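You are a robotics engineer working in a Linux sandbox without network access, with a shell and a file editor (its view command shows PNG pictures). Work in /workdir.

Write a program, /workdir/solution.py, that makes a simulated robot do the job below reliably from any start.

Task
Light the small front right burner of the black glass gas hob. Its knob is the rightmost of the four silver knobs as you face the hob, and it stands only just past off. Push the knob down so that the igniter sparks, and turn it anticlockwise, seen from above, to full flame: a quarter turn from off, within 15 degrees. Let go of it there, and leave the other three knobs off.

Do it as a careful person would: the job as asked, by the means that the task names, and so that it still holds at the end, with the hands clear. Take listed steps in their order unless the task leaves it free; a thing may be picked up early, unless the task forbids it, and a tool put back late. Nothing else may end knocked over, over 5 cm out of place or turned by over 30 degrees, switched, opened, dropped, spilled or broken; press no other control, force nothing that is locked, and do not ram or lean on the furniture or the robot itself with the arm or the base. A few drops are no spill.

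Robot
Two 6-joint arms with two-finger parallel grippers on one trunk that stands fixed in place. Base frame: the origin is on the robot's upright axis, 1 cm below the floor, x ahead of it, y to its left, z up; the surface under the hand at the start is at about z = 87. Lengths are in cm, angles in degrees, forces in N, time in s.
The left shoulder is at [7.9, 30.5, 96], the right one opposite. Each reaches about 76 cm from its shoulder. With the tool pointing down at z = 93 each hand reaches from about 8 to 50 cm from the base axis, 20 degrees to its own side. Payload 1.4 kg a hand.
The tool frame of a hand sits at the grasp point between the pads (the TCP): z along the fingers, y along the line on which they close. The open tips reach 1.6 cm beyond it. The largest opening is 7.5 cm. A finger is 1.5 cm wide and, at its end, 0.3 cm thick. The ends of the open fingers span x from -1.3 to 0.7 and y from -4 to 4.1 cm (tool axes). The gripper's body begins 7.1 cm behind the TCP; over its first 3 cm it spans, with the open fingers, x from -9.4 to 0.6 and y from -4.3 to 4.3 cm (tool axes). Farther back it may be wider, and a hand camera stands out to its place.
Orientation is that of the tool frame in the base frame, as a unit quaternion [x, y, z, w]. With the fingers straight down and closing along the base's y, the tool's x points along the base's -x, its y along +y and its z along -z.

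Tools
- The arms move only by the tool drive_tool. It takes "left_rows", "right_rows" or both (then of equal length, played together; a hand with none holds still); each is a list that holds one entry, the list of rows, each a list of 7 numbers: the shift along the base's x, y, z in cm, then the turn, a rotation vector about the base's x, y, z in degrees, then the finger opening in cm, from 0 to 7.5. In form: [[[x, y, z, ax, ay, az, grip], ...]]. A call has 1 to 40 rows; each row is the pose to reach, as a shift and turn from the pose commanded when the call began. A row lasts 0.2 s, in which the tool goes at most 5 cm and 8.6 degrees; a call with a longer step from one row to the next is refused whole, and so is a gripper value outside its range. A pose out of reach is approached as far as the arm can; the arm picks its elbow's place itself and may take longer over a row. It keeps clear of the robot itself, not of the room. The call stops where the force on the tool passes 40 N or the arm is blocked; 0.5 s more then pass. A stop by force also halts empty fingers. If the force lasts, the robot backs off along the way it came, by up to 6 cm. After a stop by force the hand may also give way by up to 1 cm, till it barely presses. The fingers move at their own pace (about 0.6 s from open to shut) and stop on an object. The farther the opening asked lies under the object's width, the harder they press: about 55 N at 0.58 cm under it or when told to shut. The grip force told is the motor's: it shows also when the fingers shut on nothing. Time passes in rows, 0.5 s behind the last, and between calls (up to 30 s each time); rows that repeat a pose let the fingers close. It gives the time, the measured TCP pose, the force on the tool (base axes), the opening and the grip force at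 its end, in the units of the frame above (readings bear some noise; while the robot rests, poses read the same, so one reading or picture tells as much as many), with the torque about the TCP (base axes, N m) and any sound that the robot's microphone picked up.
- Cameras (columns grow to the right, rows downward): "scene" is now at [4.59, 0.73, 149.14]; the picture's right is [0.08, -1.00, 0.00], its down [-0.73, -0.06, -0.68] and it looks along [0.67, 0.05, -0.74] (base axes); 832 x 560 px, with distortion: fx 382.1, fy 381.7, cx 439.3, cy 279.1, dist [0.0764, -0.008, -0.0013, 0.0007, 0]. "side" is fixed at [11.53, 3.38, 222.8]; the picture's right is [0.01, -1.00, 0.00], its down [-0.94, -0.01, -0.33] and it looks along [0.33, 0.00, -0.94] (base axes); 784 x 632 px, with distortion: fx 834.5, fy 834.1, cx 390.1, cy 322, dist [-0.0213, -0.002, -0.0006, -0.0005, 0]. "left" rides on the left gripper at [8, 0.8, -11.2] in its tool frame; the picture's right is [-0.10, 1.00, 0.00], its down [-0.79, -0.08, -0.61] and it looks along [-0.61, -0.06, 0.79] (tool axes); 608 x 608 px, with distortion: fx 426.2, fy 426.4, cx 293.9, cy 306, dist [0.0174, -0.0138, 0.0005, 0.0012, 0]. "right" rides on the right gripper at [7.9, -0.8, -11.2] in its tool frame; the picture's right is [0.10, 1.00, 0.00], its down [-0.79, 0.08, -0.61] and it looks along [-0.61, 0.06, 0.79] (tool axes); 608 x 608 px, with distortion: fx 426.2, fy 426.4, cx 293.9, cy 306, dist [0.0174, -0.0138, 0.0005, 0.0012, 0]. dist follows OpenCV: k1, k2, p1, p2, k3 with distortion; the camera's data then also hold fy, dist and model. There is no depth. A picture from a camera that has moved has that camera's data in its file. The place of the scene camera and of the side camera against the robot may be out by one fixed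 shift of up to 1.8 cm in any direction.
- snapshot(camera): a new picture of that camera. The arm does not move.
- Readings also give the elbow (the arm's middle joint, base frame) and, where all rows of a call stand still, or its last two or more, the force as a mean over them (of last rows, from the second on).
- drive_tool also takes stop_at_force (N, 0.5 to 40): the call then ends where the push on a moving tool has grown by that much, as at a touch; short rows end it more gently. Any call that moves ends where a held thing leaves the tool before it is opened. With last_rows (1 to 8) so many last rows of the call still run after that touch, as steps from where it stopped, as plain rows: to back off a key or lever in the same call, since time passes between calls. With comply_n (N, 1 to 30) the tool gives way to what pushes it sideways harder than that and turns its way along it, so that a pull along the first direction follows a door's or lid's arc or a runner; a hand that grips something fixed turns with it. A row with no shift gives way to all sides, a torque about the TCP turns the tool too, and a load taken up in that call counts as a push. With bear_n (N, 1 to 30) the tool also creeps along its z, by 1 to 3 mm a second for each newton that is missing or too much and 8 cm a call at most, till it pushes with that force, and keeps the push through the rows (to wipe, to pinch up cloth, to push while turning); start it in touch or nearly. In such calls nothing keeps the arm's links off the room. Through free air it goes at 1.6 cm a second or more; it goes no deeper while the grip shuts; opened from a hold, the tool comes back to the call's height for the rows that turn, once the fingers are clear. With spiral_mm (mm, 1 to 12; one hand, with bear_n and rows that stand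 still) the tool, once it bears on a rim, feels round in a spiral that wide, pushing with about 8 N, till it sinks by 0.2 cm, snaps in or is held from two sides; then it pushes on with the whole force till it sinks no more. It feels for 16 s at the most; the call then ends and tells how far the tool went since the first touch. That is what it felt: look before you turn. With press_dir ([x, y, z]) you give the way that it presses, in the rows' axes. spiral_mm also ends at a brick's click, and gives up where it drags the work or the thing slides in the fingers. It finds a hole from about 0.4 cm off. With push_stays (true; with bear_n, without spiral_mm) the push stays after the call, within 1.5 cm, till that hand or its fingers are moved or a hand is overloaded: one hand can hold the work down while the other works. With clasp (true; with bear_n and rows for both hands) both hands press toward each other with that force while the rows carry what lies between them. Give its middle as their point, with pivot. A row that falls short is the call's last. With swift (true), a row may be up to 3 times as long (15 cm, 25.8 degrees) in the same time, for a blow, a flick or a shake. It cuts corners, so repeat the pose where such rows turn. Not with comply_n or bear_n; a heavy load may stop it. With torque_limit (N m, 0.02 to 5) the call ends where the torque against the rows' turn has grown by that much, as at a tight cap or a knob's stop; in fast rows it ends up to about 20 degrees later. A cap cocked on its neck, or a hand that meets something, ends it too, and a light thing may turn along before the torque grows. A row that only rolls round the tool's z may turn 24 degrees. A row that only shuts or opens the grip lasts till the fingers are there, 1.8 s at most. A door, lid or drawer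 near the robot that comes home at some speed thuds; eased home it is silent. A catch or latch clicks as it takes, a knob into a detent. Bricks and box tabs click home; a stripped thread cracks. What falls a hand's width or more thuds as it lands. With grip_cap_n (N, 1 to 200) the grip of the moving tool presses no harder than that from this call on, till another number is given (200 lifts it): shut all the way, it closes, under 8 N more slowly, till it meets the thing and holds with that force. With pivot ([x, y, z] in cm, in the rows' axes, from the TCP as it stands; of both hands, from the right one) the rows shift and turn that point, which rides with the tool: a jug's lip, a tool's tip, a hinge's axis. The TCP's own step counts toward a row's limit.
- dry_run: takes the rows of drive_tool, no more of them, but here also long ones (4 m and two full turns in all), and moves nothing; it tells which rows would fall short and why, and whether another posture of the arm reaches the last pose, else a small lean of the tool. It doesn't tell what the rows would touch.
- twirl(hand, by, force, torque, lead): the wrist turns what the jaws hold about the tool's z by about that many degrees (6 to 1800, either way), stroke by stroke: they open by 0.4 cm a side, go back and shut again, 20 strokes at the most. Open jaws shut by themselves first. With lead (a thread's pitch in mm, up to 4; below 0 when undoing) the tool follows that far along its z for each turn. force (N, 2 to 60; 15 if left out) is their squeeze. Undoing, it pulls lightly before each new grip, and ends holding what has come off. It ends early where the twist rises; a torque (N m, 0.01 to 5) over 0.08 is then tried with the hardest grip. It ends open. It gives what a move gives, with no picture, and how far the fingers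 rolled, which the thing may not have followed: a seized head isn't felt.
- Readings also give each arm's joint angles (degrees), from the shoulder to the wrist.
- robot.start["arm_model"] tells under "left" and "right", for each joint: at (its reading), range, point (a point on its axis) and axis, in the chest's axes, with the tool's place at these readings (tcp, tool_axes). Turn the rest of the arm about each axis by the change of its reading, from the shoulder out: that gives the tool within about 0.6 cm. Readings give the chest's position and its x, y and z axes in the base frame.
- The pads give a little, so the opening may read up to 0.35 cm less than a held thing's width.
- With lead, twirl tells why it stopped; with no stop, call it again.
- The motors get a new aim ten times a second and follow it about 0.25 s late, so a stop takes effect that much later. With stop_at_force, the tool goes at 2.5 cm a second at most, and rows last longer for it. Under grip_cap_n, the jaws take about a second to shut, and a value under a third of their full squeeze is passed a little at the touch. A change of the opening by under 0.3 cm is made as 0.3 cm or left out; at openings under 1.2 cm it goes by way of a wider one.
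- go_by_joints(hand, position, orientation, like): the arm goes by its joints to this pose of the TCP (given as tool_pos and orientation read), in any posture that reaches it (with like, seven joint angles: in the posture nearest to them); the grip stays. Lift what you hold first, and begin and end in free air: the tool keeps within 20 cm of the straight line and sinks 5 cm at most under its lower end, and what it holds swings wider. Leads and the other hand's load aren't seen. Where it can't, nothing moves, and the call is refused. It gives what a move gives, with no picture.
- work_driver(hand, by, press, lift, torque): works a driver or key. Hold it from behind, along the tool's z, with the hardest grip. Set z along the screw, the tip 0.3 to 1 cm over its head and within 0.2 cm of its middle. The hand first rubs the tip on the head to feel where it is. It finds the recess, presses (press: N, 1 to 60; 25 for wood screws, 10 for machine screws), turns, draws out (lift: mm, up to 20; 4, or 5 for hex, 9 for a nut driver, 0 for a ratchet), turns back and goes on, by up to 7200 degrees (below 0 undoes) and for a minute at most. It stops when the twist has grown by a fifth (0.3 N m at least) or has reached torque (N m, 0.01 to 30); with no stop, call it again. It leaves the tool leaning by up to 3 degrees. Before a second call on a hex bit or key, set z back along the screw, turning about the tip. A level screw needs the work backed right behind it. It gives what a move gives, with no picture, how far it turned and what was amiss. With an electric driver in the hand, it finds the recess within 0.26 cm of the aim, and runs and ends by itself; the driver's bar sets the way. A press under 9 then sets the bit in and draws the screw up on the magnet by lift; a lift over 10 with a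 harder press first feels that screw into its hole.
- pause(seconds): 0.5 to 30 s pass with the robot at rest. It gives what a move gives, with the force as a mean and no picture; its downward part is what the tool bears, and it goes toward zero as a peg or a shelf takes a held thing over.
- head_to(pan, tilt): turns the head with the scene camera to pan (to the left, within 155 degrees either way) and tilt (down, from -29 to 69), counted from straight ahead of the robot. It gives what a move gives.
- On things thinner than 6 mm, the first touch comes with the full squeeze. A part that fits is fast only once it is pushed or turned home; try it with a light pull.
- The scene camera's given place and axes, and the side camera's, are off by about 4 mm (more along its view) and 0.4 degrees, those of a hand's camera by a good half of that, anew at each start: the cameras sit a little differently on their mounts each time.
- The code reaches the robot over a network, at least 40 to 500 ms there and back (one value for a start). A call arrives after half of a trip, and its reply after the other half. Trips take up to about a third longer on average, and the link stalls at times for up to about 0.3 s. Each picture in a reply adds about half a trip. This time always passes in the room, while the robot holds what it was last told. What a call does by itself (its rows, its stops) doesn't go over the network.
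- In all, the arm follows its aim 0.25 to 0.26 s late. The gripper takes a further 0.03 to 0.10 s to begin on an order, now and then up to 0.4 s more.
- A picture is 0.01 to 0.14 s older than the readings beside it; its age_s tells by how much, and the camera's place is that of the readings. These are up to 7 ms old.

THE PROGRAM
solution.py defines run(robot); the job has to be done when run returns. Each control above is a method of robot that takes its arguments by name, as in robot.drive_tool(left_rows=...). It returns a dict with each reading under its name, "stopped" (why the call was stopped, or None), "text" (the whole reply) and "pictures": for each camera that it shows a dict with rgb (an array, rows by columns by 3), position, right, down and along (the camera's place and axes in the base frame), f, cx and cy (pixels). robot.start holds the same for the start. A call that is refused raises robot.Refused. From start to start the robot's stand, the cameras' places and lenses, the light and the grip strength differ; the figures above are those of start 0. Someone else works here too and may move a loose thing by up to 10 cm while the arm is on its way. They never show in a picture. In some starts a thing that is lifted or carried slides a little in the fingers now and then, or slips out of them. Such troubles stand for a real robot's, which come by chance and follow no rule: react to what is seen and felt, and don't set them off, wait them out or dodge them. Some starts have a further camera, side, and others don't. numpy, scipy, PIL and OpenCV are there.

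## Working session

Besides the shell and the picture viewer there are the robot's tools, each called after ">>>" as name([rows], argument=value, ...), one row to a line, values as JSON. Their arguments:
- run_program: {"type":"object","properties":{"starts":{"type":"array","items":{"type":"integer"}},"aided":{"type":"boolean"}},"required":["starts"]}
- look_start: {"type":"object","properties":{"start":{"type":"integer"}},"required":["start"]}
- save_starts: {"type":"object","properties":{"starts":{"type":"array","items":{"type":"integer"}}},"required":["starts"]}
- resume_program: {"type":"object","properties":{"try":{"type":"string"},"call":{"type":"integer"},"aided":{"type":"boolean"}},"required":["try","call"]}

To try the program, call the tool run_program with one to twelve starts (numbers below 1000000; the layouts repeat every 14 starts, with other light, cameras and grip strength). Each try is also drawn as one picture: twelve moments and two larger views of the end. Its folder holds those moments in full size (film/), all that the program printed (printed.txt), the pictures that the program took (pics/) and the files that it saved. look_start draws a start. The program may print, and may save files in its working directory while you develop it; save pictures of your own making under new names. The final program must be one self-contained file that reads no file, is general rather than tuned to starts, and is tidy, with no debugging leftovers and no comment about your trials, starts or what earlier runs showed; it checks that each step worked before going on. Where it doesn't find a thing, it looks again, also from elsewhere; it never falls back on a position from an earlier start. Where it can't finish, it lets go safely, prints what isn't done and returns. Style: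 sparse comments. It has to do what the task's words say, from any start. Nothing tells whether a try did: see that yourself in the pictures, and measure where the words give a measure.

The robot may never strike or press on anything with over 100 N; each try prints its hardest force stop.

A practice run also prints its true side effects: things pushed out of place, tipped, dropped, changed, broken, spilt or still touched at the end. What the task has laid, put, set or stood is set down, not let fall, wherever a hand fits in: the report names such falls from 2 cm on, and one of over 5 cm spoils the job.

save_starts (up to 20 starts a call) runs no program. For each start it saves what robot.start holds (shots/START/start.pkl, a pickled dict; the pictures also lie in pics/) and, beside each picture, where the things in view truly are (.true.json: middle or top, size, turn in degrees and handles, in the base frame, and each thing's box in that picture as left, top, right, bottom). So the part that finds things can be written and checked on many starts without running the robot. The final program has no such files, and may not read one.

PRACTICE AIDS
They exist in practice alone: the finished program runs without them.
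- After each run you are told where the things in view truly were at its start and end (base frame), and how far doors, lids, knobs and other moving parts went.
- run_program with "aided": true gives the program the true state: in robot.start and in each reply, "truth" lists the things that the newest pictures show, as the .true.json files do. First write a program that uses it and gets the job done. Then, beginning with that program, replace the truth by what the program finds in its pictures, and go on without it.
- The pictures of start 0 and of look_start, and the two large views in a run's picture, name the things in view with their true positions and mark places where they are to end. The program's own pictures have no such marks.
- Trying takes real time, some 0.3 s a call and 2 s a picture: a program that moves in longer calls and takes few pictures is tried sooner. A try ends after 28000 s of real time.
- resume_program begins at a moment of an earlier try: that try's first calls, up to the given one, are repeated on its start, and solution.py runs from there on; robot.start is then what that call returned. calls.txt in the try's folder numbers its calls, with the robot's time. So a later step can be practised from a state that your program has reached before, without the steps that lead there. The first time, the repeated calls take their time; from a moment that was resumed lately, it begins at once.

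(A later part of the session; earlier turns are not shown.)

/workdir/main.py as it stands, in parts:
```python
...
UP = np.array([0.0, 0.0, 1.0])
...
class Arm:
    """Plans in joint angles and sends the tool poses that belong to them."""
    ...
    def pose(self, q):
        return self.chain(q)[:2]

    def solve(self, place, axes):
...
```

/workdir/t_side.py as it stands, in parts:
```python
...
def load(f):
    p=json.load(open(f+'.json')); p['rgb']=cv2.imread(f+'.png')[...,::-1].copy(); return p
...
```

```bash
cd /workdir && cat main.py
```

```text
"""Light the front right burner of a gas hob: push its knob down and turn it to full flame.

The knob is too far for a grip from above. A nearly level hand takes it by its sides and
swings about its axis in short strokes, holding it down. Lengths in cm, angles in degrees.
"""
import cv2
import numpy as np
from scipy.ndimage import map_coordinates, maximum_filter
from scipy.optimize import least_squares
from scipy.spatial.transform import Rotation as Rot

# The hob's shape, counted from the top of its rightmost knob (x to the back, y to the left).
SPACING, RADIUS, BAND, STEM = 6.09, 1.9, 2.0, 1.45
BURNER = np.array([12.6, 6.7, 0.0])
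COUNTER_DROP = 9.1

# The hand's shape, in the tool frame.
FINGER_TIP = np.array([0.55, 0.2, 1.6])
CAMERA_CORNER = np.array([10.2, 0.0, -12.3])
PAD_DEPTH = 0.3

FULL_FLAME, AIM, TOLERANCE = 90.0, 6.0, 15.0
MAX_STROKE = 28.0
GRIP_DROP = 0.6
MAX_PUSH = 24.0
STIFFNESS = np.radians([80, 80, 80, 10, 10, 10])  # N m per degree
SWIVEL, SHOULDER, ELBOW, NOD, WAG, ROLL = np.eye(6)
HOVER = -8.0 * NOD
UP = np.array([0.0, 0.0, 1.0])


class Unfinished(Exception):
    pass


def turn(degrees):
    return Rot.from_rotvec(degrees, degrees=True).as_matrix()


def heading(azimuth):
    return turn(UP * azimuth)[:, 0]


def azimuth_of(v):
    return np.degrees(np.arctan2(v[1], v[0]))


def unit(v):
    return v / (np.linalg.norm(v, axis=-1, keepdims=True) + 1e-12)


def blur(image, sigma):
    return cv2.GaussianBlur(image, (0, 0), sigma)


def sample(image, uv):
    return map_coordinates(image, [uv[..., 1], uv[..., 0]], order=1, mode="nearest")


def level_grid(centre, half, step):
    offsets = np.arange(-half, half + step / 2, step)
    x, y = np.meshgrid(offsets, offsets, indexing="ij")
    return centre + np.dstack([x, y, 0 * x])


class View:
    """A picture with its camera. An error is a shift and a rotation vector about some point."""

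    def __init__(self, picture, place=None, axes=None):
        self.picture = picture
        self.rgb = np.asarray(picture["rgb"])
        self.place = np.array(picture["position"], float) if place is None else place
        self.axes = np.array([picture[k] for k in ("right", "down", "along")], float) if axes is None else axes

    def grey(self):
        return self.rgb.astype(np.float32).mean(2)

    def moved(self, error, about):
        rot = turn(error[3:])
        return View(self.picture, about + error[:3] + rot @ (self.place - about), self.axes @ rot.T)

    def project(self, points):
        p = self.picture
        local = (points - self.place) @ self.axes.T
        depth = np.maximum(local[..., 2], 1e-3)
        x, y = np.clip(local[..., 0] / depth, -1.7, 1.7), np.clip(local[..., 1] / depth, -1.7, 1.7)
        k1, k2, p1, p2, k3 = p.get("dist", np.zeros(5))
        r = x * x + y * y
        s = 1 + r * (k1 + r * (k2 + r * k3))
        u = p["f"] * (x * s + 2 * p1 * x * y + p2 * (r + 2 * x * x)) + p["cx"]
        v = p.get("fy", p["f"]) * (y * s + p1 * (r + 2 * y * y) + 2 * p2 * x * y) + p["cy"]
        return np.stack([u, v], -1)

    def shows(self, uv, margin=3):
        h, w = self.rgb.shape[:2]
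        return (uv >= margin).all(-1) & (uv < [w - margin, h - margin]).all(-1)


class Row:
    """The four knobs, given by the top of the rightmost one and the hob's yaw."""

    def __init__(self, top, yaw):
        self.top, self.yaw = np.array(top, float), yaw
        self.axes = turn(UP * yaw)
        self.tops = self.top + np.outer(np.arange(4) * SPACING, self.axes[:, 1])


def snap(view, about, error, outline, sigma, reaches):
    """Refine a camera's error by drawing an outline onto the picture's edges."""
    tone = blur(np.sqrt(view.rgb.astype(np.float32) + 10), 0.8)
    for reach in reaches:
        now = view.moved(error, about)
        points, tangents = outline(now)
        uv = now.project(points)
        normal = unit(now.project(points + 0.01 * tangents) - uv)[:, ::-1] * [1, -1]
        steps = np.arange(-reach, reach + 0.01, 0.2)
        line, half = uv[:, None] + normal[:, None] * steps[:, None], 0.7 * normal[:, None]
        edge = np.linalg.norm([sample(t, line + half) - sample(t, line - half) for t in cv2.split(tone)], axis=0)
        best = edge.argmax(1)
        ok = (best > 0) & (best < len(steps) - 1) & view.shows(uv) & (edge.max(1) > 0.4)
        nudged = np.array([view.moved(error + d, about).project(points) for d in 0.01 * np.eye(6)])
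        slope = ((nudged - uv) * normal).sum(2).T[ok] / 0.01
        miss, step = steps[best][ok], np.zeros(6)
        for noise in reach * np.array([1, 0.5, 0.25, 0.25, 0.25]):
            weighted = slope.T / (noise ** 2 + (miss - slope @ step) ** 2)
            step = np.linalg.solve(weighted @ slope + np.diag(sigma ** -2.0), weighted @ miss - error / sigma ** 2)
        error = error + step
    return error


# ---- The knobs seen from above

def disc_chains(view, centre, half):
    """Rows of bright discs on the level through centre, each from right to left, the best first."""
    step = 0.2
    grid = level_grid(centre, half, step)
    uv = view.project(grid)
    flat = blur(sample(np.log(blur(view.grey(), 0.6) + 25), uv), 1.0)

    def ring(radius):
        shifts = [np.round(heading(a)[:2] * radius / step).astype(int) for a in np.arange(16) * 22.5]
        return np.sort([np.roll(flat, s, (0, 1)) for s in shifts], axis=0)

    contrast = blur(np.minimum(flat, ring(0.63 * RADIUS)[1]) - ring(1.33 * RADIUS)[10:14].mean(0), 1.0)
    peaks = (contrast == maximum_filter(contrast, 15)) & (contrast > 0.15) & view.shows(uv)
    discs, contrast = grid[peaks], contrast[peaks]
    chains = []
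    for first in range(len(discs)):
        for second in range(len(discs)):
            link = discs[second] - discs[first]
            if abs(np.linalg.norm(link) / SPACING - 1) > 0.25 or abs(azimuth_of(link) - 90) > 35:
                continue
            chain = [first, second]
            while len(chain) < 4:
                gaps = np.linalg.norm(discs - 2 * discs[chain[-1]] + discs[chain[-2]], axis=1)
                if gaps.min() > 1.0:
                    break
                chain.append(gaps.argmin())
            chains.append(chain)
    return [discs[c] for c in sorted(chains, key=lambda c: -contrast[c].sum())]


def match_tops(view, row, discs, about, sigma):
    """The camera's error that lays the row's tops on these discs."""
    tops, seen = row.tops[:len(discs)], view.project(discs)
    scale = view.picture["f"] / np.linalg.norm(row.top - view.place)

    def misfit(error):
        return np.r_[(view.moved(error, about).project(tops) - seen).ravel() / (0.15 * scale), error / sigma]

    radial = np.array([heading(a) for a in range(0, 360, 10)])
    rims = (tops[:, None] + RADIUS * radial).reshape(-1, 3), np.tile(np.cross(UP, radial), (len(tops), 1))
    reaches = np.maximum(scale * np.array([0.35, 0.2, 0.12]), 1.6)
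    return snap(view, about, least_squares(misfit, np.zeros(6)).x, lambda _: rims, sigma, reaches)


def find_row(view, centre):
    chains = [c for c in disc_chains(view, centre, 40) if len(c) == 4]
    if not chains:
        return None
    discs = chains[0]
    row = Row(discs[0], azimuth_of(discs[3] - discs[0]) - 90)
    error = match_tops(view, row, discs, row.top, np.array([10, 10, 10, 0.01, 0.01, 10]))
    return Row(row.top - turn(-error[3:]) @ error[:3], row.yaw - error[5])


def dot_angle(view, row, index):
    """How far a knob's dark dot stands anticlockwise from off, which is straight back."""
    offsets = level_grid(np.zeros(3), RADIUS, 0.04)
    radius = np.linalg.norm(offsets, axis=2) / RADIUS
    face = blur(sample(view.grey(), view.project(row.tops[index] + offsets @ row.axes.T)), 1.2)
    plain = cv2.morphologyEx(face, cv2.MORPH_CLOSE, cv2.getStructuringElement(cv2.MORPH_ELLIPSE, (13, 13)))
    dark = (1 - face / (plain + 1e-3)) * ((radius > 0.65) & (radius < 0.9))
    dot = offsets[np.unravel_index(dark.argmax(), dark.shape)]
    rival = dark[np.linalg.norm(offsets - dot, axis=2) > 0.5].max()
    return (azimuth_of(dot) + 90) % 360 - 90 if dark.max() > max(0.12, 2 * rival) else None


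def flame_seen(view, row):
    uv = view.project(level_grid(row.top + row.axes @ BURNER, 6, 0.2))
    r, g, b = (sample(c, uv) for c in cv2.split(view.rgb.astype(np.float32)))
    return ((b > 1.5 * r + 15) & (b > 1.2 * g + 10) & view.shows(uv)).mean() > 0.02


# ---- The knobs and fingers seen from the camera under the level hand

LOWER, UPPER, SIDE, FACE, DARK = range(5)


def side_outline(view, row):
    """Points on the knobs' rims, sides, faces and dark stems, with tangents, kinds and weights."""
    parts = []
    for top, weight in zip(row.tops, (1.5, 1.0, 0.7, 0.5)):
        towards = view.place - top
        distance = np.hypot(*towards[:2])
        half = np.arccos(RADIUS / distance)
        across = np.arcsin(np.linspace(-0.93, 0.93, 16) * np.sin(half))
        marks = [(RADIUS, a, BAND, LOWER) for a in across]
        marks += [(RADIUS - 0.05, a, 0.02, UPPER) for a in across]
        marks += [(RADIUS, a, z, SIDE) for a in (-half, half) for z in np.linspace(0.15, 0.9, 7) * BAND]
        marks += [(RADIUS, a, z, FACE) for a in across[[0, 1, 3, 6, 9, 12, 14, 15]]
                  for z in np.linspace(0.22, 0.82, 4) * BAND]
        marks += [(STEM, a, BAND + 0.3, DARK) for a in across[[0, 2, 4, 6, 9, 11, 13, 15]]]
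        r, a, z, kind = np.array(marks).T
        radial = np.c_[np.cos(a), np.sin(a), 0 * a] @ turn(UP * azimuth_of(towards)).T
        points = top + r[:, None] * radial - np.outer(z, UP)
        tangents = np.where((kind == SIDE)[:, None], UP, np.cross(UP, radial))
        rays, seen = unit((points - view.place)[:, :2]), np.ones(len(a), bool)
        for x, y, _ in row.tops - view.place:
            if np.hypot(x, y) < distance - 0.01:
                seen &= np.abs(rays @ [y, -x]) > RADIUS + 0.05
        parts.append(np.c_[points, tangents, kind, np.full(len(a), weight)][seen])
    parts = np.vstack(parts)
    return parts[:, :3], parts[:, 3:6], parts[:, 6].astype(int), parts[:, 7]


def side_maps(view):
    """For each kind of outline point, how well each pixel suits it."""
    tone = blur(np.log(view.rgb.astype(np.float32) + 25), 1.0)
    gy, gx = np.gradient(tone, axis=(0, 1))
    p, up = view.picture, view.axes[:, 2]
    v, u = np.indices(tone.shape[:2])
    upright = unit(np.dstack([up[0] - up[2] * (u - p["cx"]) / p["f"], up[1] - up[2] * (v - p["cy"]) / p["f"]]))
    rise = gx * upright[..., :1] + gy * upright[..., 1:]
    total = (gx ** 2 + gy ** 2).mean(2) + 1e-9
    edge, level = total / (total + 0.025 ** 2), (rise ** 2).mean(2) / total
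    grey = tone.mean(2)
    dark = np.clip((np.percentile(grey, 3) + 0.5 - grey) / 0.4, 0, 1)
    rim = edge * level ** 2
    return np.float32([rim * (rise.sum(2) > 0), rim, 0.7 * edge * (1 - level) ** 6, -edge * level, 0.6 * dark])


def match_side(view, row, about, prior, reach=40):
    """The camera's error that lays the row on the knobs' sides, and how well it fits."""
    maps = side_maps(view)
    pad = 2 * reach + 2
    coarse = [np.pad(blur(m, 2.0)[::2, ::2], pad) for m in maps]
    sight = unit(row.top - view.place)
    level = unit(np.cross(UP, sight))
    sideways = np.array([level, np.cross(sight, level)])
    slope = (view.project(row.top - 0.1 * sideways) - view.project(row.top)).T / 0.1

    def slid(depth, spin):
        error = prior + np.r_[sight * depth + (turn(spin) - np.eye(3)) @ (about - row.top), spin]
        now = view.moved(error, about)
        points, _, kinds, weights = side_outline(now, row)
        uv = now.project(points)
        ok = view.shows(uv, -2 * reach)
        total = np.zeros((2 * reach + 1,) * 2, np.float32)
        for (u, v), kind, weight in zip(np.round(uv[ok] / 2).astype(int) + pad, kinds[ok], np.float32(weights[ok])):
            total += weight * coarse[kind][v - reach:v + reach + 1, u - reach:u + reach + 1]
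        shift = np.array(np.unravel_index(total.argmax(), total.shape))[::-1] - reach
        error[:3] += np.linalg.solve(slope, 2.0 * shift) @ sideways
        return total.max() / weights.sum(), error

    def edges(now):
        points, tangents, kinds, _ = side_outline(now, row)
        return points[kinds <= SIDE], tangents[kinds <= SIDE]

    def score(error):
        now = view.moved(error, about)
        points, _, kinds, weights = side_outline(now, row)
        uv = now.project(points)
        weights = weights * view.shows(uv)
        total = sum(weights[kinds == k] @ sample(m, uv[kinds == k]) for k, m in enumerate(maps))
        return total / (weights[kinds != FACE].sum() + 10)

    spins = [sight * roll + UP * yaw + level * pitch for roll in range(-6, 7, 2)
             for yaw, pitch in ((0, 0), (-3, -3), (-3, 3), (3, -3), (3, 3))]
    guesses = sorted((slid(d, s) for d in np.linspace(-1.8, 1.8, 7) for s in spins), key=lambda g: -g[0])
    sigma = np.array([1.5, 1.5, 1.5, 3, 3, 3])
    best = max((snap(view, about, e, edges, sigma, (5, 3, 2, 2)) for _, e in guesses[:10]), key=score)
    return best, score(best)


def mount_shift(view, place, axes, opening):
    """How far the camera sits from its given place, in its own axes, by the dark fingertips."""
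    tips = place + np.array([(FINGER_TIP + [0, opening / 2, 0]) * [1, s, 1] for s in (-1, 1)]) @ axes.T
    grey, found = blur(view.grey(), 0.7), []
    for u, v in np.round(view.project(tips)).astype(int):
        patch = cv2.resize(grey[v - 25:v + 50, u - 35:u + 35], None, fx=4, fy=4)
        dark, light = np.percentile(patch, 5), np.median(patch[:100])
        _, labels = cv2.connectedComponents(np.uint8(patch < dark + 0.35 * (light - dark)))
        rows, columns = np.nonzero(labels == np.bincount(labels[-1], minlength=2)[1:].argmax() + 1)
        if light < dark + 30 or not len(rows) or rows.min() == 0:
            return None
        found.append([u - 35 + (columns[rows < rows.min() + 12].mean() - 1.5) / 4, v - 25 + (rows.min() - 2) / 4])

    def misfit(shift):
        return (View(view.picture, view.place + shift @ view.axes, view.axes).project(tips) - found).ravel()

    fit = least_squares(misfit, np.zeros(3))
    return fit.x if np.abs(fit.fun).max() < 2.5 and np.linalg.norm(fit.x) < 1.3 else None


# ---- The arm

class Arm:
    """Plans in joint angles and sends the tool poses that belong to them."""

    def __init__(self, robot, side):
        self.robot, self.side, self.reply = robot, side, robot.start
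        model, used = robot.start["arm_model"][side], [0, 1, 3, 4, 5, 6]
        chest, chest_axes = np.array(robot.start["chest position"]), np.array(robot.start["chest axes"])
        self.zero, self.limits = np.array(model["at"])[used], np.array(model["range"])[used].T
        self.points = chest + np.array(model["point"])[used] @ chest_axes
        self.hinges = unit(np.array(model["axis"])[used] @ chest_axes)
        self.tcp = chest + np.array(model["tcp"]) @ chest_axes
        self.tool_axes = Rot.from_matrix((np.array(model["tool_axes"]) @ chest_axes).T).as_matrix()
        self.aim, self.opening = self.zero.copy(), 7.5

    def reading(self, name):
        return np.array(self.reply[f"{self.side}_{name}"], float)

    def joints(self):
        return np.delete(self.reading("joint angles"), 2)

    def read_pose(self):
        return self.reading("tool_pos"), Rot.from_quat(self.reading("orientation")).as_matrix()

    def chain(self, q):
        """The tool's place and axes, and its Jacobian in cm and radians per radian."""
        rot, shift, points, hinges = np.eye(3), np.zeros(3), [], []
        for point, hinge, step in zip(self.points, self.hinges, turn(self.hinges * (q - self.zero)[:, None])):
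            points.append(rot @ point + shift)
            hinges.append(rot @ hinge)
            shift, rot = shift + rot @ (point - step @ point), rot @ step
        place = rot @ self.tcp + shift
        return place, rot @ self.tool_axes, np.c_[np.cross(hinges, place - points), hinges].T

    def pose(self, q):
        return self.chain(q)[:2]

    def solve(self, place, axes):
        q = np.array([25.0, 55, 50, 0, 90, 0])
        for _ in range(25):
            at, rot, jacobian = self.chain(q)
            miss = np.r_[place - at, Rot.from_matrix(axes @ rot.T).as_rotvec()]
            if np.abs(miss).max() < 1e-3:
                return q
            step = np.degrees(np.linalg.lstsq(jacobian, miss, rcond=None)[0])
            q = np.clip(q + step / max(1, np.abs(step).max() / 20), *self.limits)
        return None

    def pressing(self, q, force):
        """The aim at which the soft joints stay at q while the tool exerts this force."""
        return q + force @ self.chain(q)[2][:3] / 100 / STIFFNESS

    def follow(self, path):
        for begin in range(0, len(path), 40):
            part = np.clip(path[begin:begin + 40], self.limits[0] + 1, self.limits[1] - 1)
            origin, axes = self.pose(self.aim)
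            rows = [np.r_[place - origin, Rot.from_matrix(rot @ axes.T).as_rotvec(degrees=True), self.opening].tolist()
                    for place, rot in map(self.pose, part)]
            self.reply = self.robot.drive_tool(**{f"{self.side}_rows": [rows]})
            self.aim = part[-1]
            if self.reply["stopped"]:
                self.aim = self.joints()
                raise Unfinished(f"the arm was stopped ({self.reply['stopped']})")

    def move(self, *targets, pace=3.0, hold=1):
        """Go through these joint angles by about pace cm a row, and rest for hold rows."""
        path, last = [], self.aim
        for q in targets:
            speeds = np.array([self.chain(last + (q - last) * t)[2] @ np.radians(q - last) for t in (0, 0.5, 1)])
            shift, spin = np.linalg.norm(speeds.reshape(3, 2, 3), axis=2).max(0)
            count = int(max(shift / pace, np.degrees(spin) / 7.5)) + 1
            path += [last + (q - last) * (i + 1) / count for i in range(count)]
            last = q
        self.follow(path + [last] * hold)

    def grip(self, opening):
        self.opening = opening
        self.follow([self.aim] * 4)

    def clicked(self):
        return "click" in str(self.reply.get("heard", ""))


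def grip_joints(arm, row, error, azimuth, pitch, offset=np.zeros(3)):
    """The joint readings at which the pads truly lie at the knob's sides."""
    axes = Rot.from_euler("ZY", [azimuth, 90 + pitch], degrees=True).as_matrix()
    place = row.top - GRIP_DROP * UP - PAD_DEPTH * axes[:, 2] + offset
    return arm.solve(place - error[:3], turn(-error[3:]) @ axes)


def plan_stroke(arm, row, error, sweep):
    """First azimuth and pitch of a stroke. A steep pitch keeps the camera off the counter."""
    lowest = azimuth_of(row.top - arm.points[0]) - abs(sweep) / 2
    lowest = np.clip(lowest, row.yaw - 12, row.yaw + 42 - abs(sweep))  # the next knob, the hob's corner
    ends = lowest, lowest + abs(sweep)
    for pitch in np.arange(24, 11.9, -0.5):
        postures = [grip_joints(arm, row, error, azimuth, pitch) for azimuth in ends]
        if all(q is not None and q @ ELBOW > 2 * pitch - 11 for q in postures):
            return ends[int(sweep < 0)], pitch
    return None


class Job:
    def __init__(self, robot):
        self.robot = robot
        self.arm = self.row = self.mount = self.push = None
        self.error = np.zeros(6)  # the hand's true pose against its reading
        self.at_knob = False

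    def snapshot(self, camera):
        return View(self.robot.snapshot(camera=camera)["pictures"][camera])

    def find_hob(self):
        centre = np.array(self.robot.start["chest position"]) + [65, 0, -1]
        for pan, tilt in ((5, 40), (-10, 35), (20, 45), (0, 52), (5, 28)):
            self.robot.head_to(pan=pan, tilt=tilt)
            self.robot.pause(seconds=0.5)
            self.row = find_row(self.snapshot("scene"), centre)
            if self.row is None and "side" in self.robot.start["pictures"]:
                self.row = find_row(self.snapshot("side"), centre)
            if self.row is not None:
                return
        raise Unfinished("the four knobs were not found")

    def choose_arm(self):
        choices = []
        for side, bonus in (("right", 5), ("left", 0)):  # the right hand stays farther from the other knobs
            arm = Arm(self.robot, side)
            plan = plan_stroke(arm, self.row, np.zeros(6), MAX_STROKE)
            choices.append((plan[1] + bonus if plan else -np.linalg.norm(self.row.top - arm.points[0]), arm))
        self.arm = arm = max(choices, key=lambda c: c[0])[1]
        place, axes = arm.pose(arm.aim)
        lifted = arm.solve(place + UP * np.clip(self.row.top[2] + 3 - place[2], 0, 10), axes)
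        arm.move(*([] if lifted is None else [lifted]), self.rest())

    def rest(self):
        shoulder = self.arm.points[0]
        azimuth = 0.6 * azimuth_of(self.row.top - shoulder)
        place = np.r_[(shoulder + 48 * heading(azimuth))[:2], self.row.top[2] + 12]
        return self.arm.solve(place, Rot.from_euler("ZY", [azimuth, 125], degrees=True).as_matrix())

    def top_posture(self, height, pixel):
        """The hand rolled so that its camera looks down along the knobs, between the fingers."""
        arm, row = self.arm, self.row
        first = View(self.robot.start["pictures"][arm.side])

        def misfit(q):
            place, axes = arm.pose(q)
            rot = axes @ arm.tool_axes.T
            view = View(first.picture, place + rot @ (first.place - arm.tcp), first.axes @ rot.T)
            uv = view.project(row.tops) - [first.picture["cx"], first.picture["cy"]]
            return np.r_[(uv[0] - pixel) / [60, 15], uv[2, 0] / 60, (place[2] - row.top[2] - height) / 0.3,
                         np.hypot(*(view.place - row.top)[:2]) / 6, (q @ WAG - 90) / 40]

        guess = [25, 60, 30, 40, 90, 100 if arm.side == "left" else -100]
        return least_squares(misfit, guess, bounds=([-20, 0, 26, -80, 45, -105], [60, 90, 120, 80, 135, 105])).x

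    def read_knobs(self):
        """The angles of the knobs in view, the rightmost first, and the hand's error there."""
        arm, row = self.arm, self.row
        arm.opening = 7.5
        for height, pixel in ((8, (0, -170)), (11, (40, -140)), (8, (-40, -200))):
            q = self.top_posture(height, pixel)
            rolled = self.rest() + ROLL * (q @ ROLL)
            arm.move(rolled, q, hold=3)
            view, tcp = self.snapshot(arm.side), arm.read_pose()[0]
            arm.move(rolled, self.rest())
            chains = disc_chains(view, row.tops[1], 20)
            if chains and abs(chains[0][0, 1] - row.top[1]) < 0.7 * SPACING:
                error = match_tops(view, row, chains[0], tcp, np.array([2, 2, 2, 3, 3, 3.0]))
                angles = [dot_angle(view.moved(error, tcp), row, i) for i in range(len(chains[0]))]
                if angles[0] is not None:
                    return angles, error
        raise Unfinished("the knob's mark could not be read")

    def sight_knob(self):
        """Measure the hand's error with its own camera."""
        arm = self.arm
        arm.reply = self.robot.pause(seconds=0.5)
        view = self.snapshot(arm.side)
        place, axes = arm.read_pose()
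        if self.mount is None:
            self.mount = mount_shift(view, place, axes, arm.reading("grip_width"))
        if self.mount is not None:
            view = View(view.picture, view.place + self.mount @ view.axes, view.axes)
        error, score = match_side(view, self.row, place, self.error)
        if score > 0.35:
            self.error = error
        return score > 0.35

    def true_pose(self):
        place, axes = self.arm.read_pose()
        return place + self.error[:3], turn(self.error[3:]) @ axes

    def wrist_step(self):
        """The wrist's move onto the knob, then the knob's depth on the pads and the camera's clearance."""
        arm, goal = self.arm, self.row.top - GRIP_DROP * UP
        q = arm.joints()
        shift = self.true_pose()[0] - arm.pose(q)[0]

        def tool_point(x, point):
            place, axes = arm.pose(q + x[0] * NOD + x[1] * WAG)
            return place + shift + turn(self.error[3:]) @ axes @ point

        x = least_squares(lambda x: tool_point(x, [0, 0, x[2]]) - goal, np.zeros(3)).x
        return x[0] * NOD + x[1] * WAG, x[2], tool_point(x, CAMERA_CORNER)[2] - self.row.top[2] + COUNTER_DROP

    def hover_joints(self, sweep, back, up):
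        plan = plan_stroke(self.arm, self.row, self.error, sweep)
        if plan is None:
            raise Unfinished("the knob is out of reach")
        offset = up * UP - back * heading(azimuth_of(self.row.top - self.arm.points[0]))
        return grip_joints(self.arm, self.row, self.error, *plan, offset) + HOVER

    def reach_over_knob(self, sweep):
        """The heavy joints stick, but trail evenly while the arm keeps stretching."""
        arm = self.arm
        arm.opening = 5.6 if arm.side == "right" else 5.2
        arm.move(self.hover_joints(sweep, 7, 2))
        if not self.sight_knob():
            return False
        self.at_knob = True
        arm.move(self.hover_joints(sweep, 1.5, 0), pace=1.5)
        if not self.sight_knob():
            return False
        trail = (arm.aim - arm.joints()) * (SHOULDER + ELBOW)
        arm.move(self.hover_joints(sweep, 0, 0) + trail, pace=1.0)
        if not self.sight_knob():
            return False
        _, depth, clearance = self.wrist_step()
        return -0.7 < depth < 0.8 and clearance > 1.0

    def take_knob(self):
        """Only the light wrist joints move: first sideways, then down round the knob."""
        arm = self.arm
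        for _ in range(3):
            wag = self.wrist_step()[0] @ WAG
            if abs(wag) > 0.5:
                arm.move(arm.aim + wag * WAG, pace=0.5)
        for share in (0.8, 1, 1, 1):
            step = self.wrist_step()[0]
            if np.abs(step).max() > 0.5:
                arm.move(arm.aim + share * step, pace=0.6)
        step, depth, clearance = self.wrist_step()
        if np.abs(step).max() > 1.2 or depth > 0.9 or clearance < 0.8:
            return False
        arm.grip(0.0)
        return abs(arm.reading("grip_width") - 2 * RADIUS) < 0.5

    def push_and_turn(self, sweep):
        """One stroke with the knob held down. Gives the angle that the hand swung."""
        arm = self.arm
        q = arm.joints()
        place, axes = arm.pose(q)
        pivot = place + axes[:, 2] * self.wrist_step()[1]
        slant = 0.5 * heading(azimuth_of(place - arm.points[0])) - UP  # spares the soft wrist
        force = 0.0
        while self.push is None:
            force += 2.0
            arm.move(arm.pressing(q, force * slant), pace=1.0)
            if arm.clicked() or force >= MAX_PUSH:
                self.push = min(1.3 * force + 2.5, MAX_PUSH)
        arm.move(arm.pressing(q, self.push * slant), pace=1.2, hold=2)
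        for angle in np.linspace(0, sweep, 11)[1:]:
            rot = turn(UP * angle)
            swung = arm.solve(pivot + rot @ (place - pivot), rot @ axes)
            if swung is None:
                break
            q = np.vstack([q, swung])
        q = np.atleast_2d(q)
        arm.move(*[arm.pressing(posture, self.push * slant) for posture in q], hold=5)
        arm.move(q[-1], pace=1.5)
        return azimuth_of(arm.read_pose()[1][:, 1]) - azimuth_of(axes[:, 1])

    def let_go(self):
        arm = self.arm
        if self.at_knob:
            if arm.opening == 0:
                arm.grip(5.3)
            raised = arm.aim + HOVER - 2.5 * SHOULDER
            arm.move(raised, pace=1.2)
            place, axes = arm.pose(raised)
            back = heading(azimuth_of(place - arm.points[0]))
            arm.move(arm.solve(place - 9 * back, axes), pace=2.0, hold=0)
            self.at_knob = False

    def stroke(self, sweep):
        for _ in range(4):
            if self.reach_over_knob(sweep) and self.take_knob():
                swung = self.push_and_turn(sweep)
                self.let_go()
                return swung
            self.let_go()
        raise Unfinished("the knob could not be gripped")

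    def burner_lit(self):
        return flame_seen(self.snapshot("scene"), self.row)

    def light(self):
        self.find_hob()
        self.choose_arm()
        angles, error = self.read_knobs()
        self.error[:3] = 0.7 * error[:3]
        for _ in range(4):
            remaining = FULL_FLAME - angles[0]
            for strokes in range(int(abs(remaining) / MAX_STROKE) + 1, 0, -1):
                sweep = np.clip(remaining / strokes + np.sign(remaining), -MAX_STROKE, MAX_STROKE)
                remaining -= self.stroke(sweep)
            self.arm.move(self.rest())
            angles, _ = self.read_knobs()
            lit = self.burner_lit()
            if lit and abs(angles[0] - FULL_FLAME) < AIM:
                break
            if not lit:
                self.push = min(self.push + 4, MAX_PUSH)
        if not lit or abs(angles[0] - FULL_FLAME) > TOLERANCE:
            raise Unfinished(f"the knob stands at {angles[0]:.0f} degrees and the burner is {'' if lit else 'not '}lit")
        print(f"The burner is lit and its knob stands at {angles[0]:.0f} degrees.")


def run(robot):
    job = Job(robot)
    try:
        job.light()
    except (Unfinished, robot.Refused) as reason:
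        print(f"Not done: {reason}.")
        job.let_go()
```

```bash
cd /workdir && cat dbg.py && cat mont.py && ls && ls runs
```

```text
# ---- development trace
np.set_printoptions(precision=2, suppress=True, linewidth=200)
def _r(x):
    if isinstance(x,(tuple,list)): return [_r(a) for a in x]
    if isinstance(x,np.ndarray): return np.round(x,2).tolist()
    if isinstance(x,(float,np.floating)): return round(float(x),2)
    if isinstance(x,Row): return _r([x.top,x.yaw])
    return x
def _knobs(r):
    return [(x['name'].replace(' burner knob',''),x['now']) for x in r.get('truth',[]) if 'knob' in x['name'] and (abs(x['now'])>.005 or 'small' in x['name'])]
def _trace(name):
    f=globals()[name]
    def g(*a,**k):
        out=f(*a,**k); print('  ',name,_r(out)); return out
    globals()[name]=g
for _n in ('find_row','match_side','mount_shift','flame_seen','plan_stroke'): _trace(_n)
def _tm(cls,name):
    f=getattr(cls,name)
    def g(self,*a,**k):
        out=f(self,*a,**k); print('*',name,_r(a),_r(out), _r(self.wrist_step()) if name in('reach_over_knob','take_knob') else '', self.push if name=='stroke' else ''); return out
    setattr(cls,name,g)
for _n in ('read_knobs','reach_over_knob','take_knob','stroke'): _tm(Job,_n)
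_follow=Arm.follow
def _f(self,path):
    try: _follow(self,path)
    finally:
        p,R=self.read_pose()
        extra=[l for l in self.reply['text'].split('\n') if not l.startswith(('left_','right_','chest','head','clock','right joints allow','left joints allow'))]
        print('      ',self.side[0],self.reply['clock'],p,(Rot.from_matrix(R).as_euler('ZYZ',degrees=True)-[0,90,0]).round(1),'q',self.joints(),'lag',(self.joints()-self.aim).round(1),'F',self.reading('ft_force'),'g',self.reading('grip_width'),_knobs(self.reply) or '',extra or '')
Arm.follow=_f
_ms=match_side
_log=[]
def match_side(view,row,about,prior,*a,**k):
    import pickle
    out=_ms(view,row,about,prior,*a,**k)
    pic=dict(view.picture); pic['rgb']=cv2.imencode('.png',pic['rgb'])[1]
    _log.append(dict(pic=pic,place=view.place,axes=view.axes,top=row.top,yaw=row.yaw,about=about,prior=prior.copy(),out=out))
    pickle.dump(_log,open('side.pkl','wb'))
    return out
import sys,cv2,numpy as np,glob
d=sys.argv[1]; cols=int(sys.argv[2]); ims=[]
for n in sys.argv[3:]:
    for f in sorted(glob.glob(f'{d}/pics/{n}*.png')):
        im=cv2.imread(f); cv2.putText(im,f.split('/')[-1],(5,20),0,.6,(0,255,255),1); ims.append(im)
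h=max(i.shape[0] for i in ims); w=max(i.shape[1] for i in ims)
ims=[np.pad(i,((0,h-i.shape[0]),(0,w-i.shape[1]),(0,0))) for i in ims]
while len(ims)%cols: ims.append(ims[0]*0)
m=np.vstack([np.hstack(ims[i:i+cols]) for i in range(0,len(ims),cols)])
s=min(1,1830/m.shape[1])
cv2.imwrite('m.png',cv2.resize(m,None,fx=s,fy=s,interpolation=cv2.INTER_AREA))
dbg.py
e1.py
e2.py
e3.py
exp_lib.py
fit0.py
kin.py
lst.py
m.png
main.py
mont.py
obs.py
obs2.py
pics
runs
shots
solution.py
start0
t_dim.py
t_f.py
t_scene.py
t_side.py
vis.py
003_start0
004_start0
005_start0
```

```bash
cd /workdir && cat main.py dbg.py > solution.py && python3 -c "import solution" && python3 - <<'E'
import pickle,numpy as np
from main import *
class R:
    class Refused(Exception): pass
for s in range(14):
    st=pickle.load(open(f'shots/{s}/start.pkl','rb'))
    r=R(); r.start=st
    for side in('left','right'):
        a=Arm(r,side); p,ax=a.pose(a.aim)
        print(s,side,p.round(1),a.aim.round(0),a.solve(p+UP*8,ax))
E
```

```text
0 left [29.3 37.8 88.5] [-15.   7. 119.  53.  90. -16.] [-15.48000009   3.10489442 104.83863705  71.72646889  90.39999971
 -15.50000033]
0 right [ 30.6 -30.2  88.4] [ -0.   8. 118.  54.  90.  -0.] [ -0.29991985   3.88047555 104.14071989  71.99881215  90.26991905
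  -0.2899272 ]
1 left [30.9 30.  88.6] [  0.   8. 118.  53.  90.  -0.] [  0.40006005   3.73492758 103.70251581  71.6125622   90.36994168
  -0.19994447]
1 right [ 30.6 -30.1  88.5] [  0.   8. 118.  54.  90.  -0.] [  0.16007346   3.87715637 104.12224544  72.00060529  90.44992865
  -0.28993328]
2 left [30.  24.6 88.5] [ 11.   8. 119.  53.  90.  11.] [ 10.89000726   3.50731541 104.39999471  71.72268955  90.28999514
  11.03000773]
2 right [ 30.6 -30.   88.4] [  0.   8. 118.  54.  90.  -0.] [  0.22007042   3.88717219 104.13229792  71.88053636  90.30993091
  -0.17993575]
3 left [30.7 29.8 88.5] [  0.   8. 118.  53.  90.  -0.] [  0.23006247   3.85334935 103.95327355  71.74338184  89.65993576
  -0.25994233]
3 right [ 30.7 -30.3  88.4] [ -0.   8. 118.  53.  90.  -0.] [ -0.31992233   3.88206743 104.0997193   71.73822106  90.47992263
  -0.29992926]
4 left [39.8 29.9 88.6] [ 0. 27. 93. 60. 90. -0.] [ 0.34000102 24.22158816 78.20611964 77.28229224 90.47999988 -0.17999903]
4 right [ 39.8 -30.1  88.5] [-0. 27. 93. 60. 90. -0.] [-0.3099991  24.23159628 78.52917104 76.9692327  89.56999992 -0.33999914]
5 left [39.7 29.7 88.7] [ 0. 27. 93. 60. 90. -0.] [ 0.31000113 24.34654287 77.95138157 77.71207558 89.59999985 -0.31999892]
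5 right [ 40.  -30.   88.6] [ 0. 27. 93. 60. 90. -0.] [ 0.19000079 24.24339292 78.2096069  76.8470002  90.35999993 -0.36999924]
6 left [39.9 29.8 88.5] [ 0. 27. 93. 60. 90. -0.] [ 0.34000077 24.40448629 78.20095402 76.88455971 90.07999993 -0.25999925]
6 right [ 39.7 -30.2  88.4] [-0. 27. 93. 60. 90. -0.] [-0.29999905 24.2363417  78.56821185 76.98544647 89.91999991 -0.28999909]
7 left [ 30.6  29.8 103.3] [ 0.  5. 87. 88. 90. -0.] None
7 right [ 23.7 -46.3 103.5] [-36.   1.  91.  88.  90. -36.] None
8 left [39.8 29.8 89.6] [ 0. 26. 91. 62. 90. -0.] [ 0.22000213 24.74701604 75.24489558 80.07808844 89.70999959 -0.289998  ]
8 right [ 39.8 -30.3  88.5] [-0. 27. 93. 60. 90. -0.] [-0.28999903 24.24747141 78.34992585 77.06260277 90.31999991 -0.28999907]
9 left [39.6 29.9 88.6] [ 0. 27. 93. 60. 90. -0.] [ 0.32000126 24.26779721 78.12806706 77.69413577 90.41999983 -0.2999988 ]
9 right [ 39.9 -30.1  88.6] [-0. 27. 93. 60. 90. -0.] [-0.24999919 24.24340379 78.21967431 76.95692192 89.53999993 -0.24999921]
10 left [39.8 30.3 88.6] [-0. 27. 93. 60. 90. -0.] [-0.28999893 24.32331449 78.16216007 77.27452548 90.48999989 -0.23999897]
10 right [ 39.7 -30.   88.4] [-0. 27. 93. 60. 90.  0.] [-2.19999031e-01  2.43214443e+01  7.84726980e+01  7.71258577e+01
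  8.95899999e+01  9.31090773e-07]
11 left [39.7 30.  88.6] [ 0. 27. 93. 60. 90. -0.] [ 0.29000116 24.28894879 78.25387772 77.46717353 90.47999985 -0.2499989 ]
11 right [ 39.8 -30.1  88.5] [-0. 27. 93. 60. 90. -0.] [-0.3199991  24.30586822 78.40639688 77.00773491 89.63999991 -0.22999914]
12 left [39.7 30.  88.5] [ 0. 27. 93. 60. 90. -0.] [ 0.30000108 24.29082471 78.27067522 77.33850011 90.46999987 -0.28999897]
12 right [ 39.9 -29.9  88.4] [ 0. 27. 93. 60. 90. -0.] [ 0.30000083 24.35769197 78.38099369 76.87131436 90.34999992 -0.3199992 ]
13 left [39.6 30.  88.7] [ 0. 27. 93. 61. 90. -0.] [ 0.29000135 24.32376131 77.93910142 77.89713732 90.38999981 -0.25999872]
13 right [ 39.8 -29.8  88.4] [ 0. 27. 93. 60. 90. -0.] [ 0.24000084 24.22918362 78.59937362 76.90144278 89.69999991 -0.22999919]
```

>>> run_program(starts=[0], aided=true)

```text
start 0: the program ran to its end; ended at 135 s after 74 calls; force stops 0; side effects: none; picture: runs/006_start0/film.png
truly, at the start (base frame, cm): small burner knob middle [69.7, 4.6, 94.9], turned to 12.0 degrees (shut 0.0, open 180.0); measuring jug middle [42.0, -55.9, 94.2], turned -88.0 degrees; left middle cupboard door middle [34.4, 34.2, 49.7], turned to 0.0 degrees (shut 0.0, open 108.0); left right cupboard door middle [36.3, -35.1, 49.7], turned to 0.0 degrees (shut 0.0, open 108.0); battery drawer middle [69.2, 40.3, 88.6], slid to 0.0 (shut 0.0, open 8.2); wok burner knob top middle [69.2, 22.9, 93.6], slid to -0.0 (shut 0.0, open 0.3); wok burner knob middle [69.2, 22.9, 94.9], turned to 0.0 degrees (shut 0.0, open 180.0)
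truly, at the end (base frame, cm): small burner knob middle [69.7, 4.6, 94.9], turned to 90.1 degrees (shut 0.0, open 180.0); small burner knob top middle [69.7, 4.6, 93.6], slid to -0.0 (shut 0.0, open 0.3); back right burner knob middle [69.6, 10.7, 94.9], turned to 0.0 degrees (shut 0.0, open 180.0); back right burner knob top middle [69.6, 10.7, 93.6], slid to -0.0 (shut 0.0, open 0.3); left middle cupboard door middle [34.4, 34.2, 49.7], turned to 0.0 degrees (shut 0.0, open 108.0); back left burner knob middle [69.4, 16.8, 94.9], turned to 0.0 degrees (shut 0.0, open 180.0); back left burner knob top middle [69.4, 16.8, 93.6], slid to -0.0 (shut 0.0, open 0.3); battery drawer middle [69.2, 40.3, 88.6], slid to 0.0 (shut 0.0, open 8.2); trivet middle [77.1, -40.5, 87.8], turned -88.0 degrees; wok burner knob top middle [69.2, 22.9, 93.6], slid to -0.0 (shut 0.0, open 0.3); wok burner knob middle [69.2, 22.9, 94.9], turned to 0.0 degrees (shut 0.0, open 180.0); small burner cap middle [82.1, 11.7, 95.4], turned -88.0 degrees; pan support middle [82.1, 11.7, 95.4], turned -90.0 degrees; small burner crown middle [82.1, 11.7, 94.6], turned -88.0 degrees; measuring jug middle [42.0, -55.9, 94.2], turned -88.0 degrees
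truly, parts that move: small burner knob turns from 0 (shut) to 180 (open) degrees: 12 at the start, 11.8 to 90.1 on the way, 90.1 at the end; left middle cupboard door turns from 0 (shut) to 108 (open) degrees: 0 at the start, 0 to 0 on the way, 0 at the end; left right cupboard door turns from 0 (shut) to 108 (open) degrees: 0 at the start, 0 to 0 on the way, 0 at the end; battery drawer slides from 0 (shut) to 82 (open) mm: 0 at the start, 0 to 0 on the way, 0 at the end; wok burner knob top slides from 0 (shut) to 3 (open) mm: -0 at the start, -0 to -0 on the way, -0 at the end; wok burner knob turns from 0 (shut) to 180 (open) degrees: 0 at the start, 0 to 0 on the way, 0 at the end; small burner knob top slides from 0 (shut) to 3 (open) mm: -0 at the start, -0 to 3 on the way, -0 at the end; back right burner knob turns from 0 (shut) to 180 (open) degrees: 0 at the start, 0 to 0 on the way, 0 at the end
 lag [ 0.1  0.5 -0.4  0.4  0.2  0.1] F [3.1 1.4 0. ] g 5.56 [('small', 63.1), ('small top', -0.0)] 
       r 103.1 [70.65  4.42 95.04] [13.5 17.1 -2.1] q [ 31.7  72.1  26.5   9.4 107.3   3.4] lag [ 0.1  0.6 -0.4  0.7  0.2  0. ] F [-3.6 -1.8  0. ] g 5.56 [('small', 63.1), ('small top', -0.0)] 
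       r 105.2 [70.74  4.47 95.87] [13.5 16.5 -1.8] q [ 31.7  72.4  24.6  10.3 107.3   3.4] lag [ 0.1  0.9 -2.3  1.6  0.2  0. ] F [-5.3 -4.6 -0.5] g 3.6 [('small', 63.1), ('small top', -0.0)] 
* take_knob [] True [[0.0, 0.0, 0.0, 1.73, -0.21, 0.0], -0.2, 2.27] 
       r 108.4 [70.73  4.59 94.97] [14.2 16.6 -1.9] q [ 31.6  71.8  27.6   7.9 106.6   3.2] lag [ -0.1  -5.8  -0.1 -11.5   1.1  -0.6] F [2.5 2.  8.8] g 3.6 [('small', 63.5), ('small top', 0.3)] ['heard: click, click']
       r 112.2 [70.89  4.8  94.87] [39.  16.3 -1. ] q [25.6 70.6 30.6  5.4 77.1 -4.8] lag [  0.3  -4.5  -2.3 -11.3  -0.2   1.6] F [1.3 1.  7.5] g 3.6 [('small', 88.2), ('small top', 0.3)] 
       r 114.8 [70.86  4.86 95.82] [39.9 15.9 -1.3] q [25.5 71.1 27.8  7.5 76.1 -5.4] lag [ 0.2  1.3 -2.   0.1  0.2  0.8] F [12.1  5.9 -0.2] g 3.6 [('small', 89.2), ('small top', -0.0)] 
       r 116.4 [70.7   4.82 95.81] [40.1 16.6 -1.6] q [25.5 71.  27.4  8.7 76.1 -5.8] lag [ 0.2  1.2 -2.4  1.3  0.2  0.4] F [7.3 3.9 0.4] g 5.32 [('small', 90.1), ('small top', -0.0)] 
       r 118.4 [ 71.77   5.15 100.69] [39.3  7.5 -4.2] q [25.4 68.1 30.3 -0.8 76.1 -6.1] lag [ 0.1  0.8  0.5 -0.2  0.2  0.1] F [12.2  5.9  0. ] g 5.32 [('small', 90.1), ('small top', -0.0)] 
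       r 120.4 [ 63.97   0.99 101.21] [39.3  7.1 -4.3] q [ 24.9  39.4  82.4 -24.5  75.7  -6. ] lag [ 0.1  1.  -0.6  0.3  0.3  0.2] F [ 9.7  4.9 -1.2] g 5.32 [('small', 90.1), ('small top', -0.0)] 
* stroke [26.35] 26.1  10.3
       r 123.0 [ 51.9  -15.29 108.62] [18.  35.3 -0.2] q [17.7  9.2 85.3 30.7 89.7 -0.3] lag [ 0.   0.6 -0.4  0.  -0.3 -0.3] F [ 0.6 -0.3 -1.9] g 5.32 [('small', 90.1), ('small top', -0.0)] 
       r 129.0 [ 62.9    4.84 105.15] [  35.3   39.9 -104.9] q [  35.1   55.4   28.2   46.3   89.8 -105.1] lag [-0.3 -1.4  2.2 -1.2 -0.3 -0.1] F [-5.3 -4.1 -1.8] g 7.52 [('small', 90.1), ('small top', -0.0)] 
       r 134.8 [ 51.88 -15.34 108.29] [17.6 35.8 -0.5] q [17.8  9.4 85.5 31.  90.1 -0.4] lag [ 0.1  0.8 -0.2  0.3  0.1 -0.4] F [ 0.9  0.  -1.4] g 7.52 [('small', 90.1), ('small top', -0.0)] 
* read_knobs [] [[87.77, 2.23, 2.29, 2.23], [-0.66, 1.23, 0.88, 1.96, 0.87, -0.63]]  
   flame_seen True
The burner is lit and its knob stands at 88 degrees.
```

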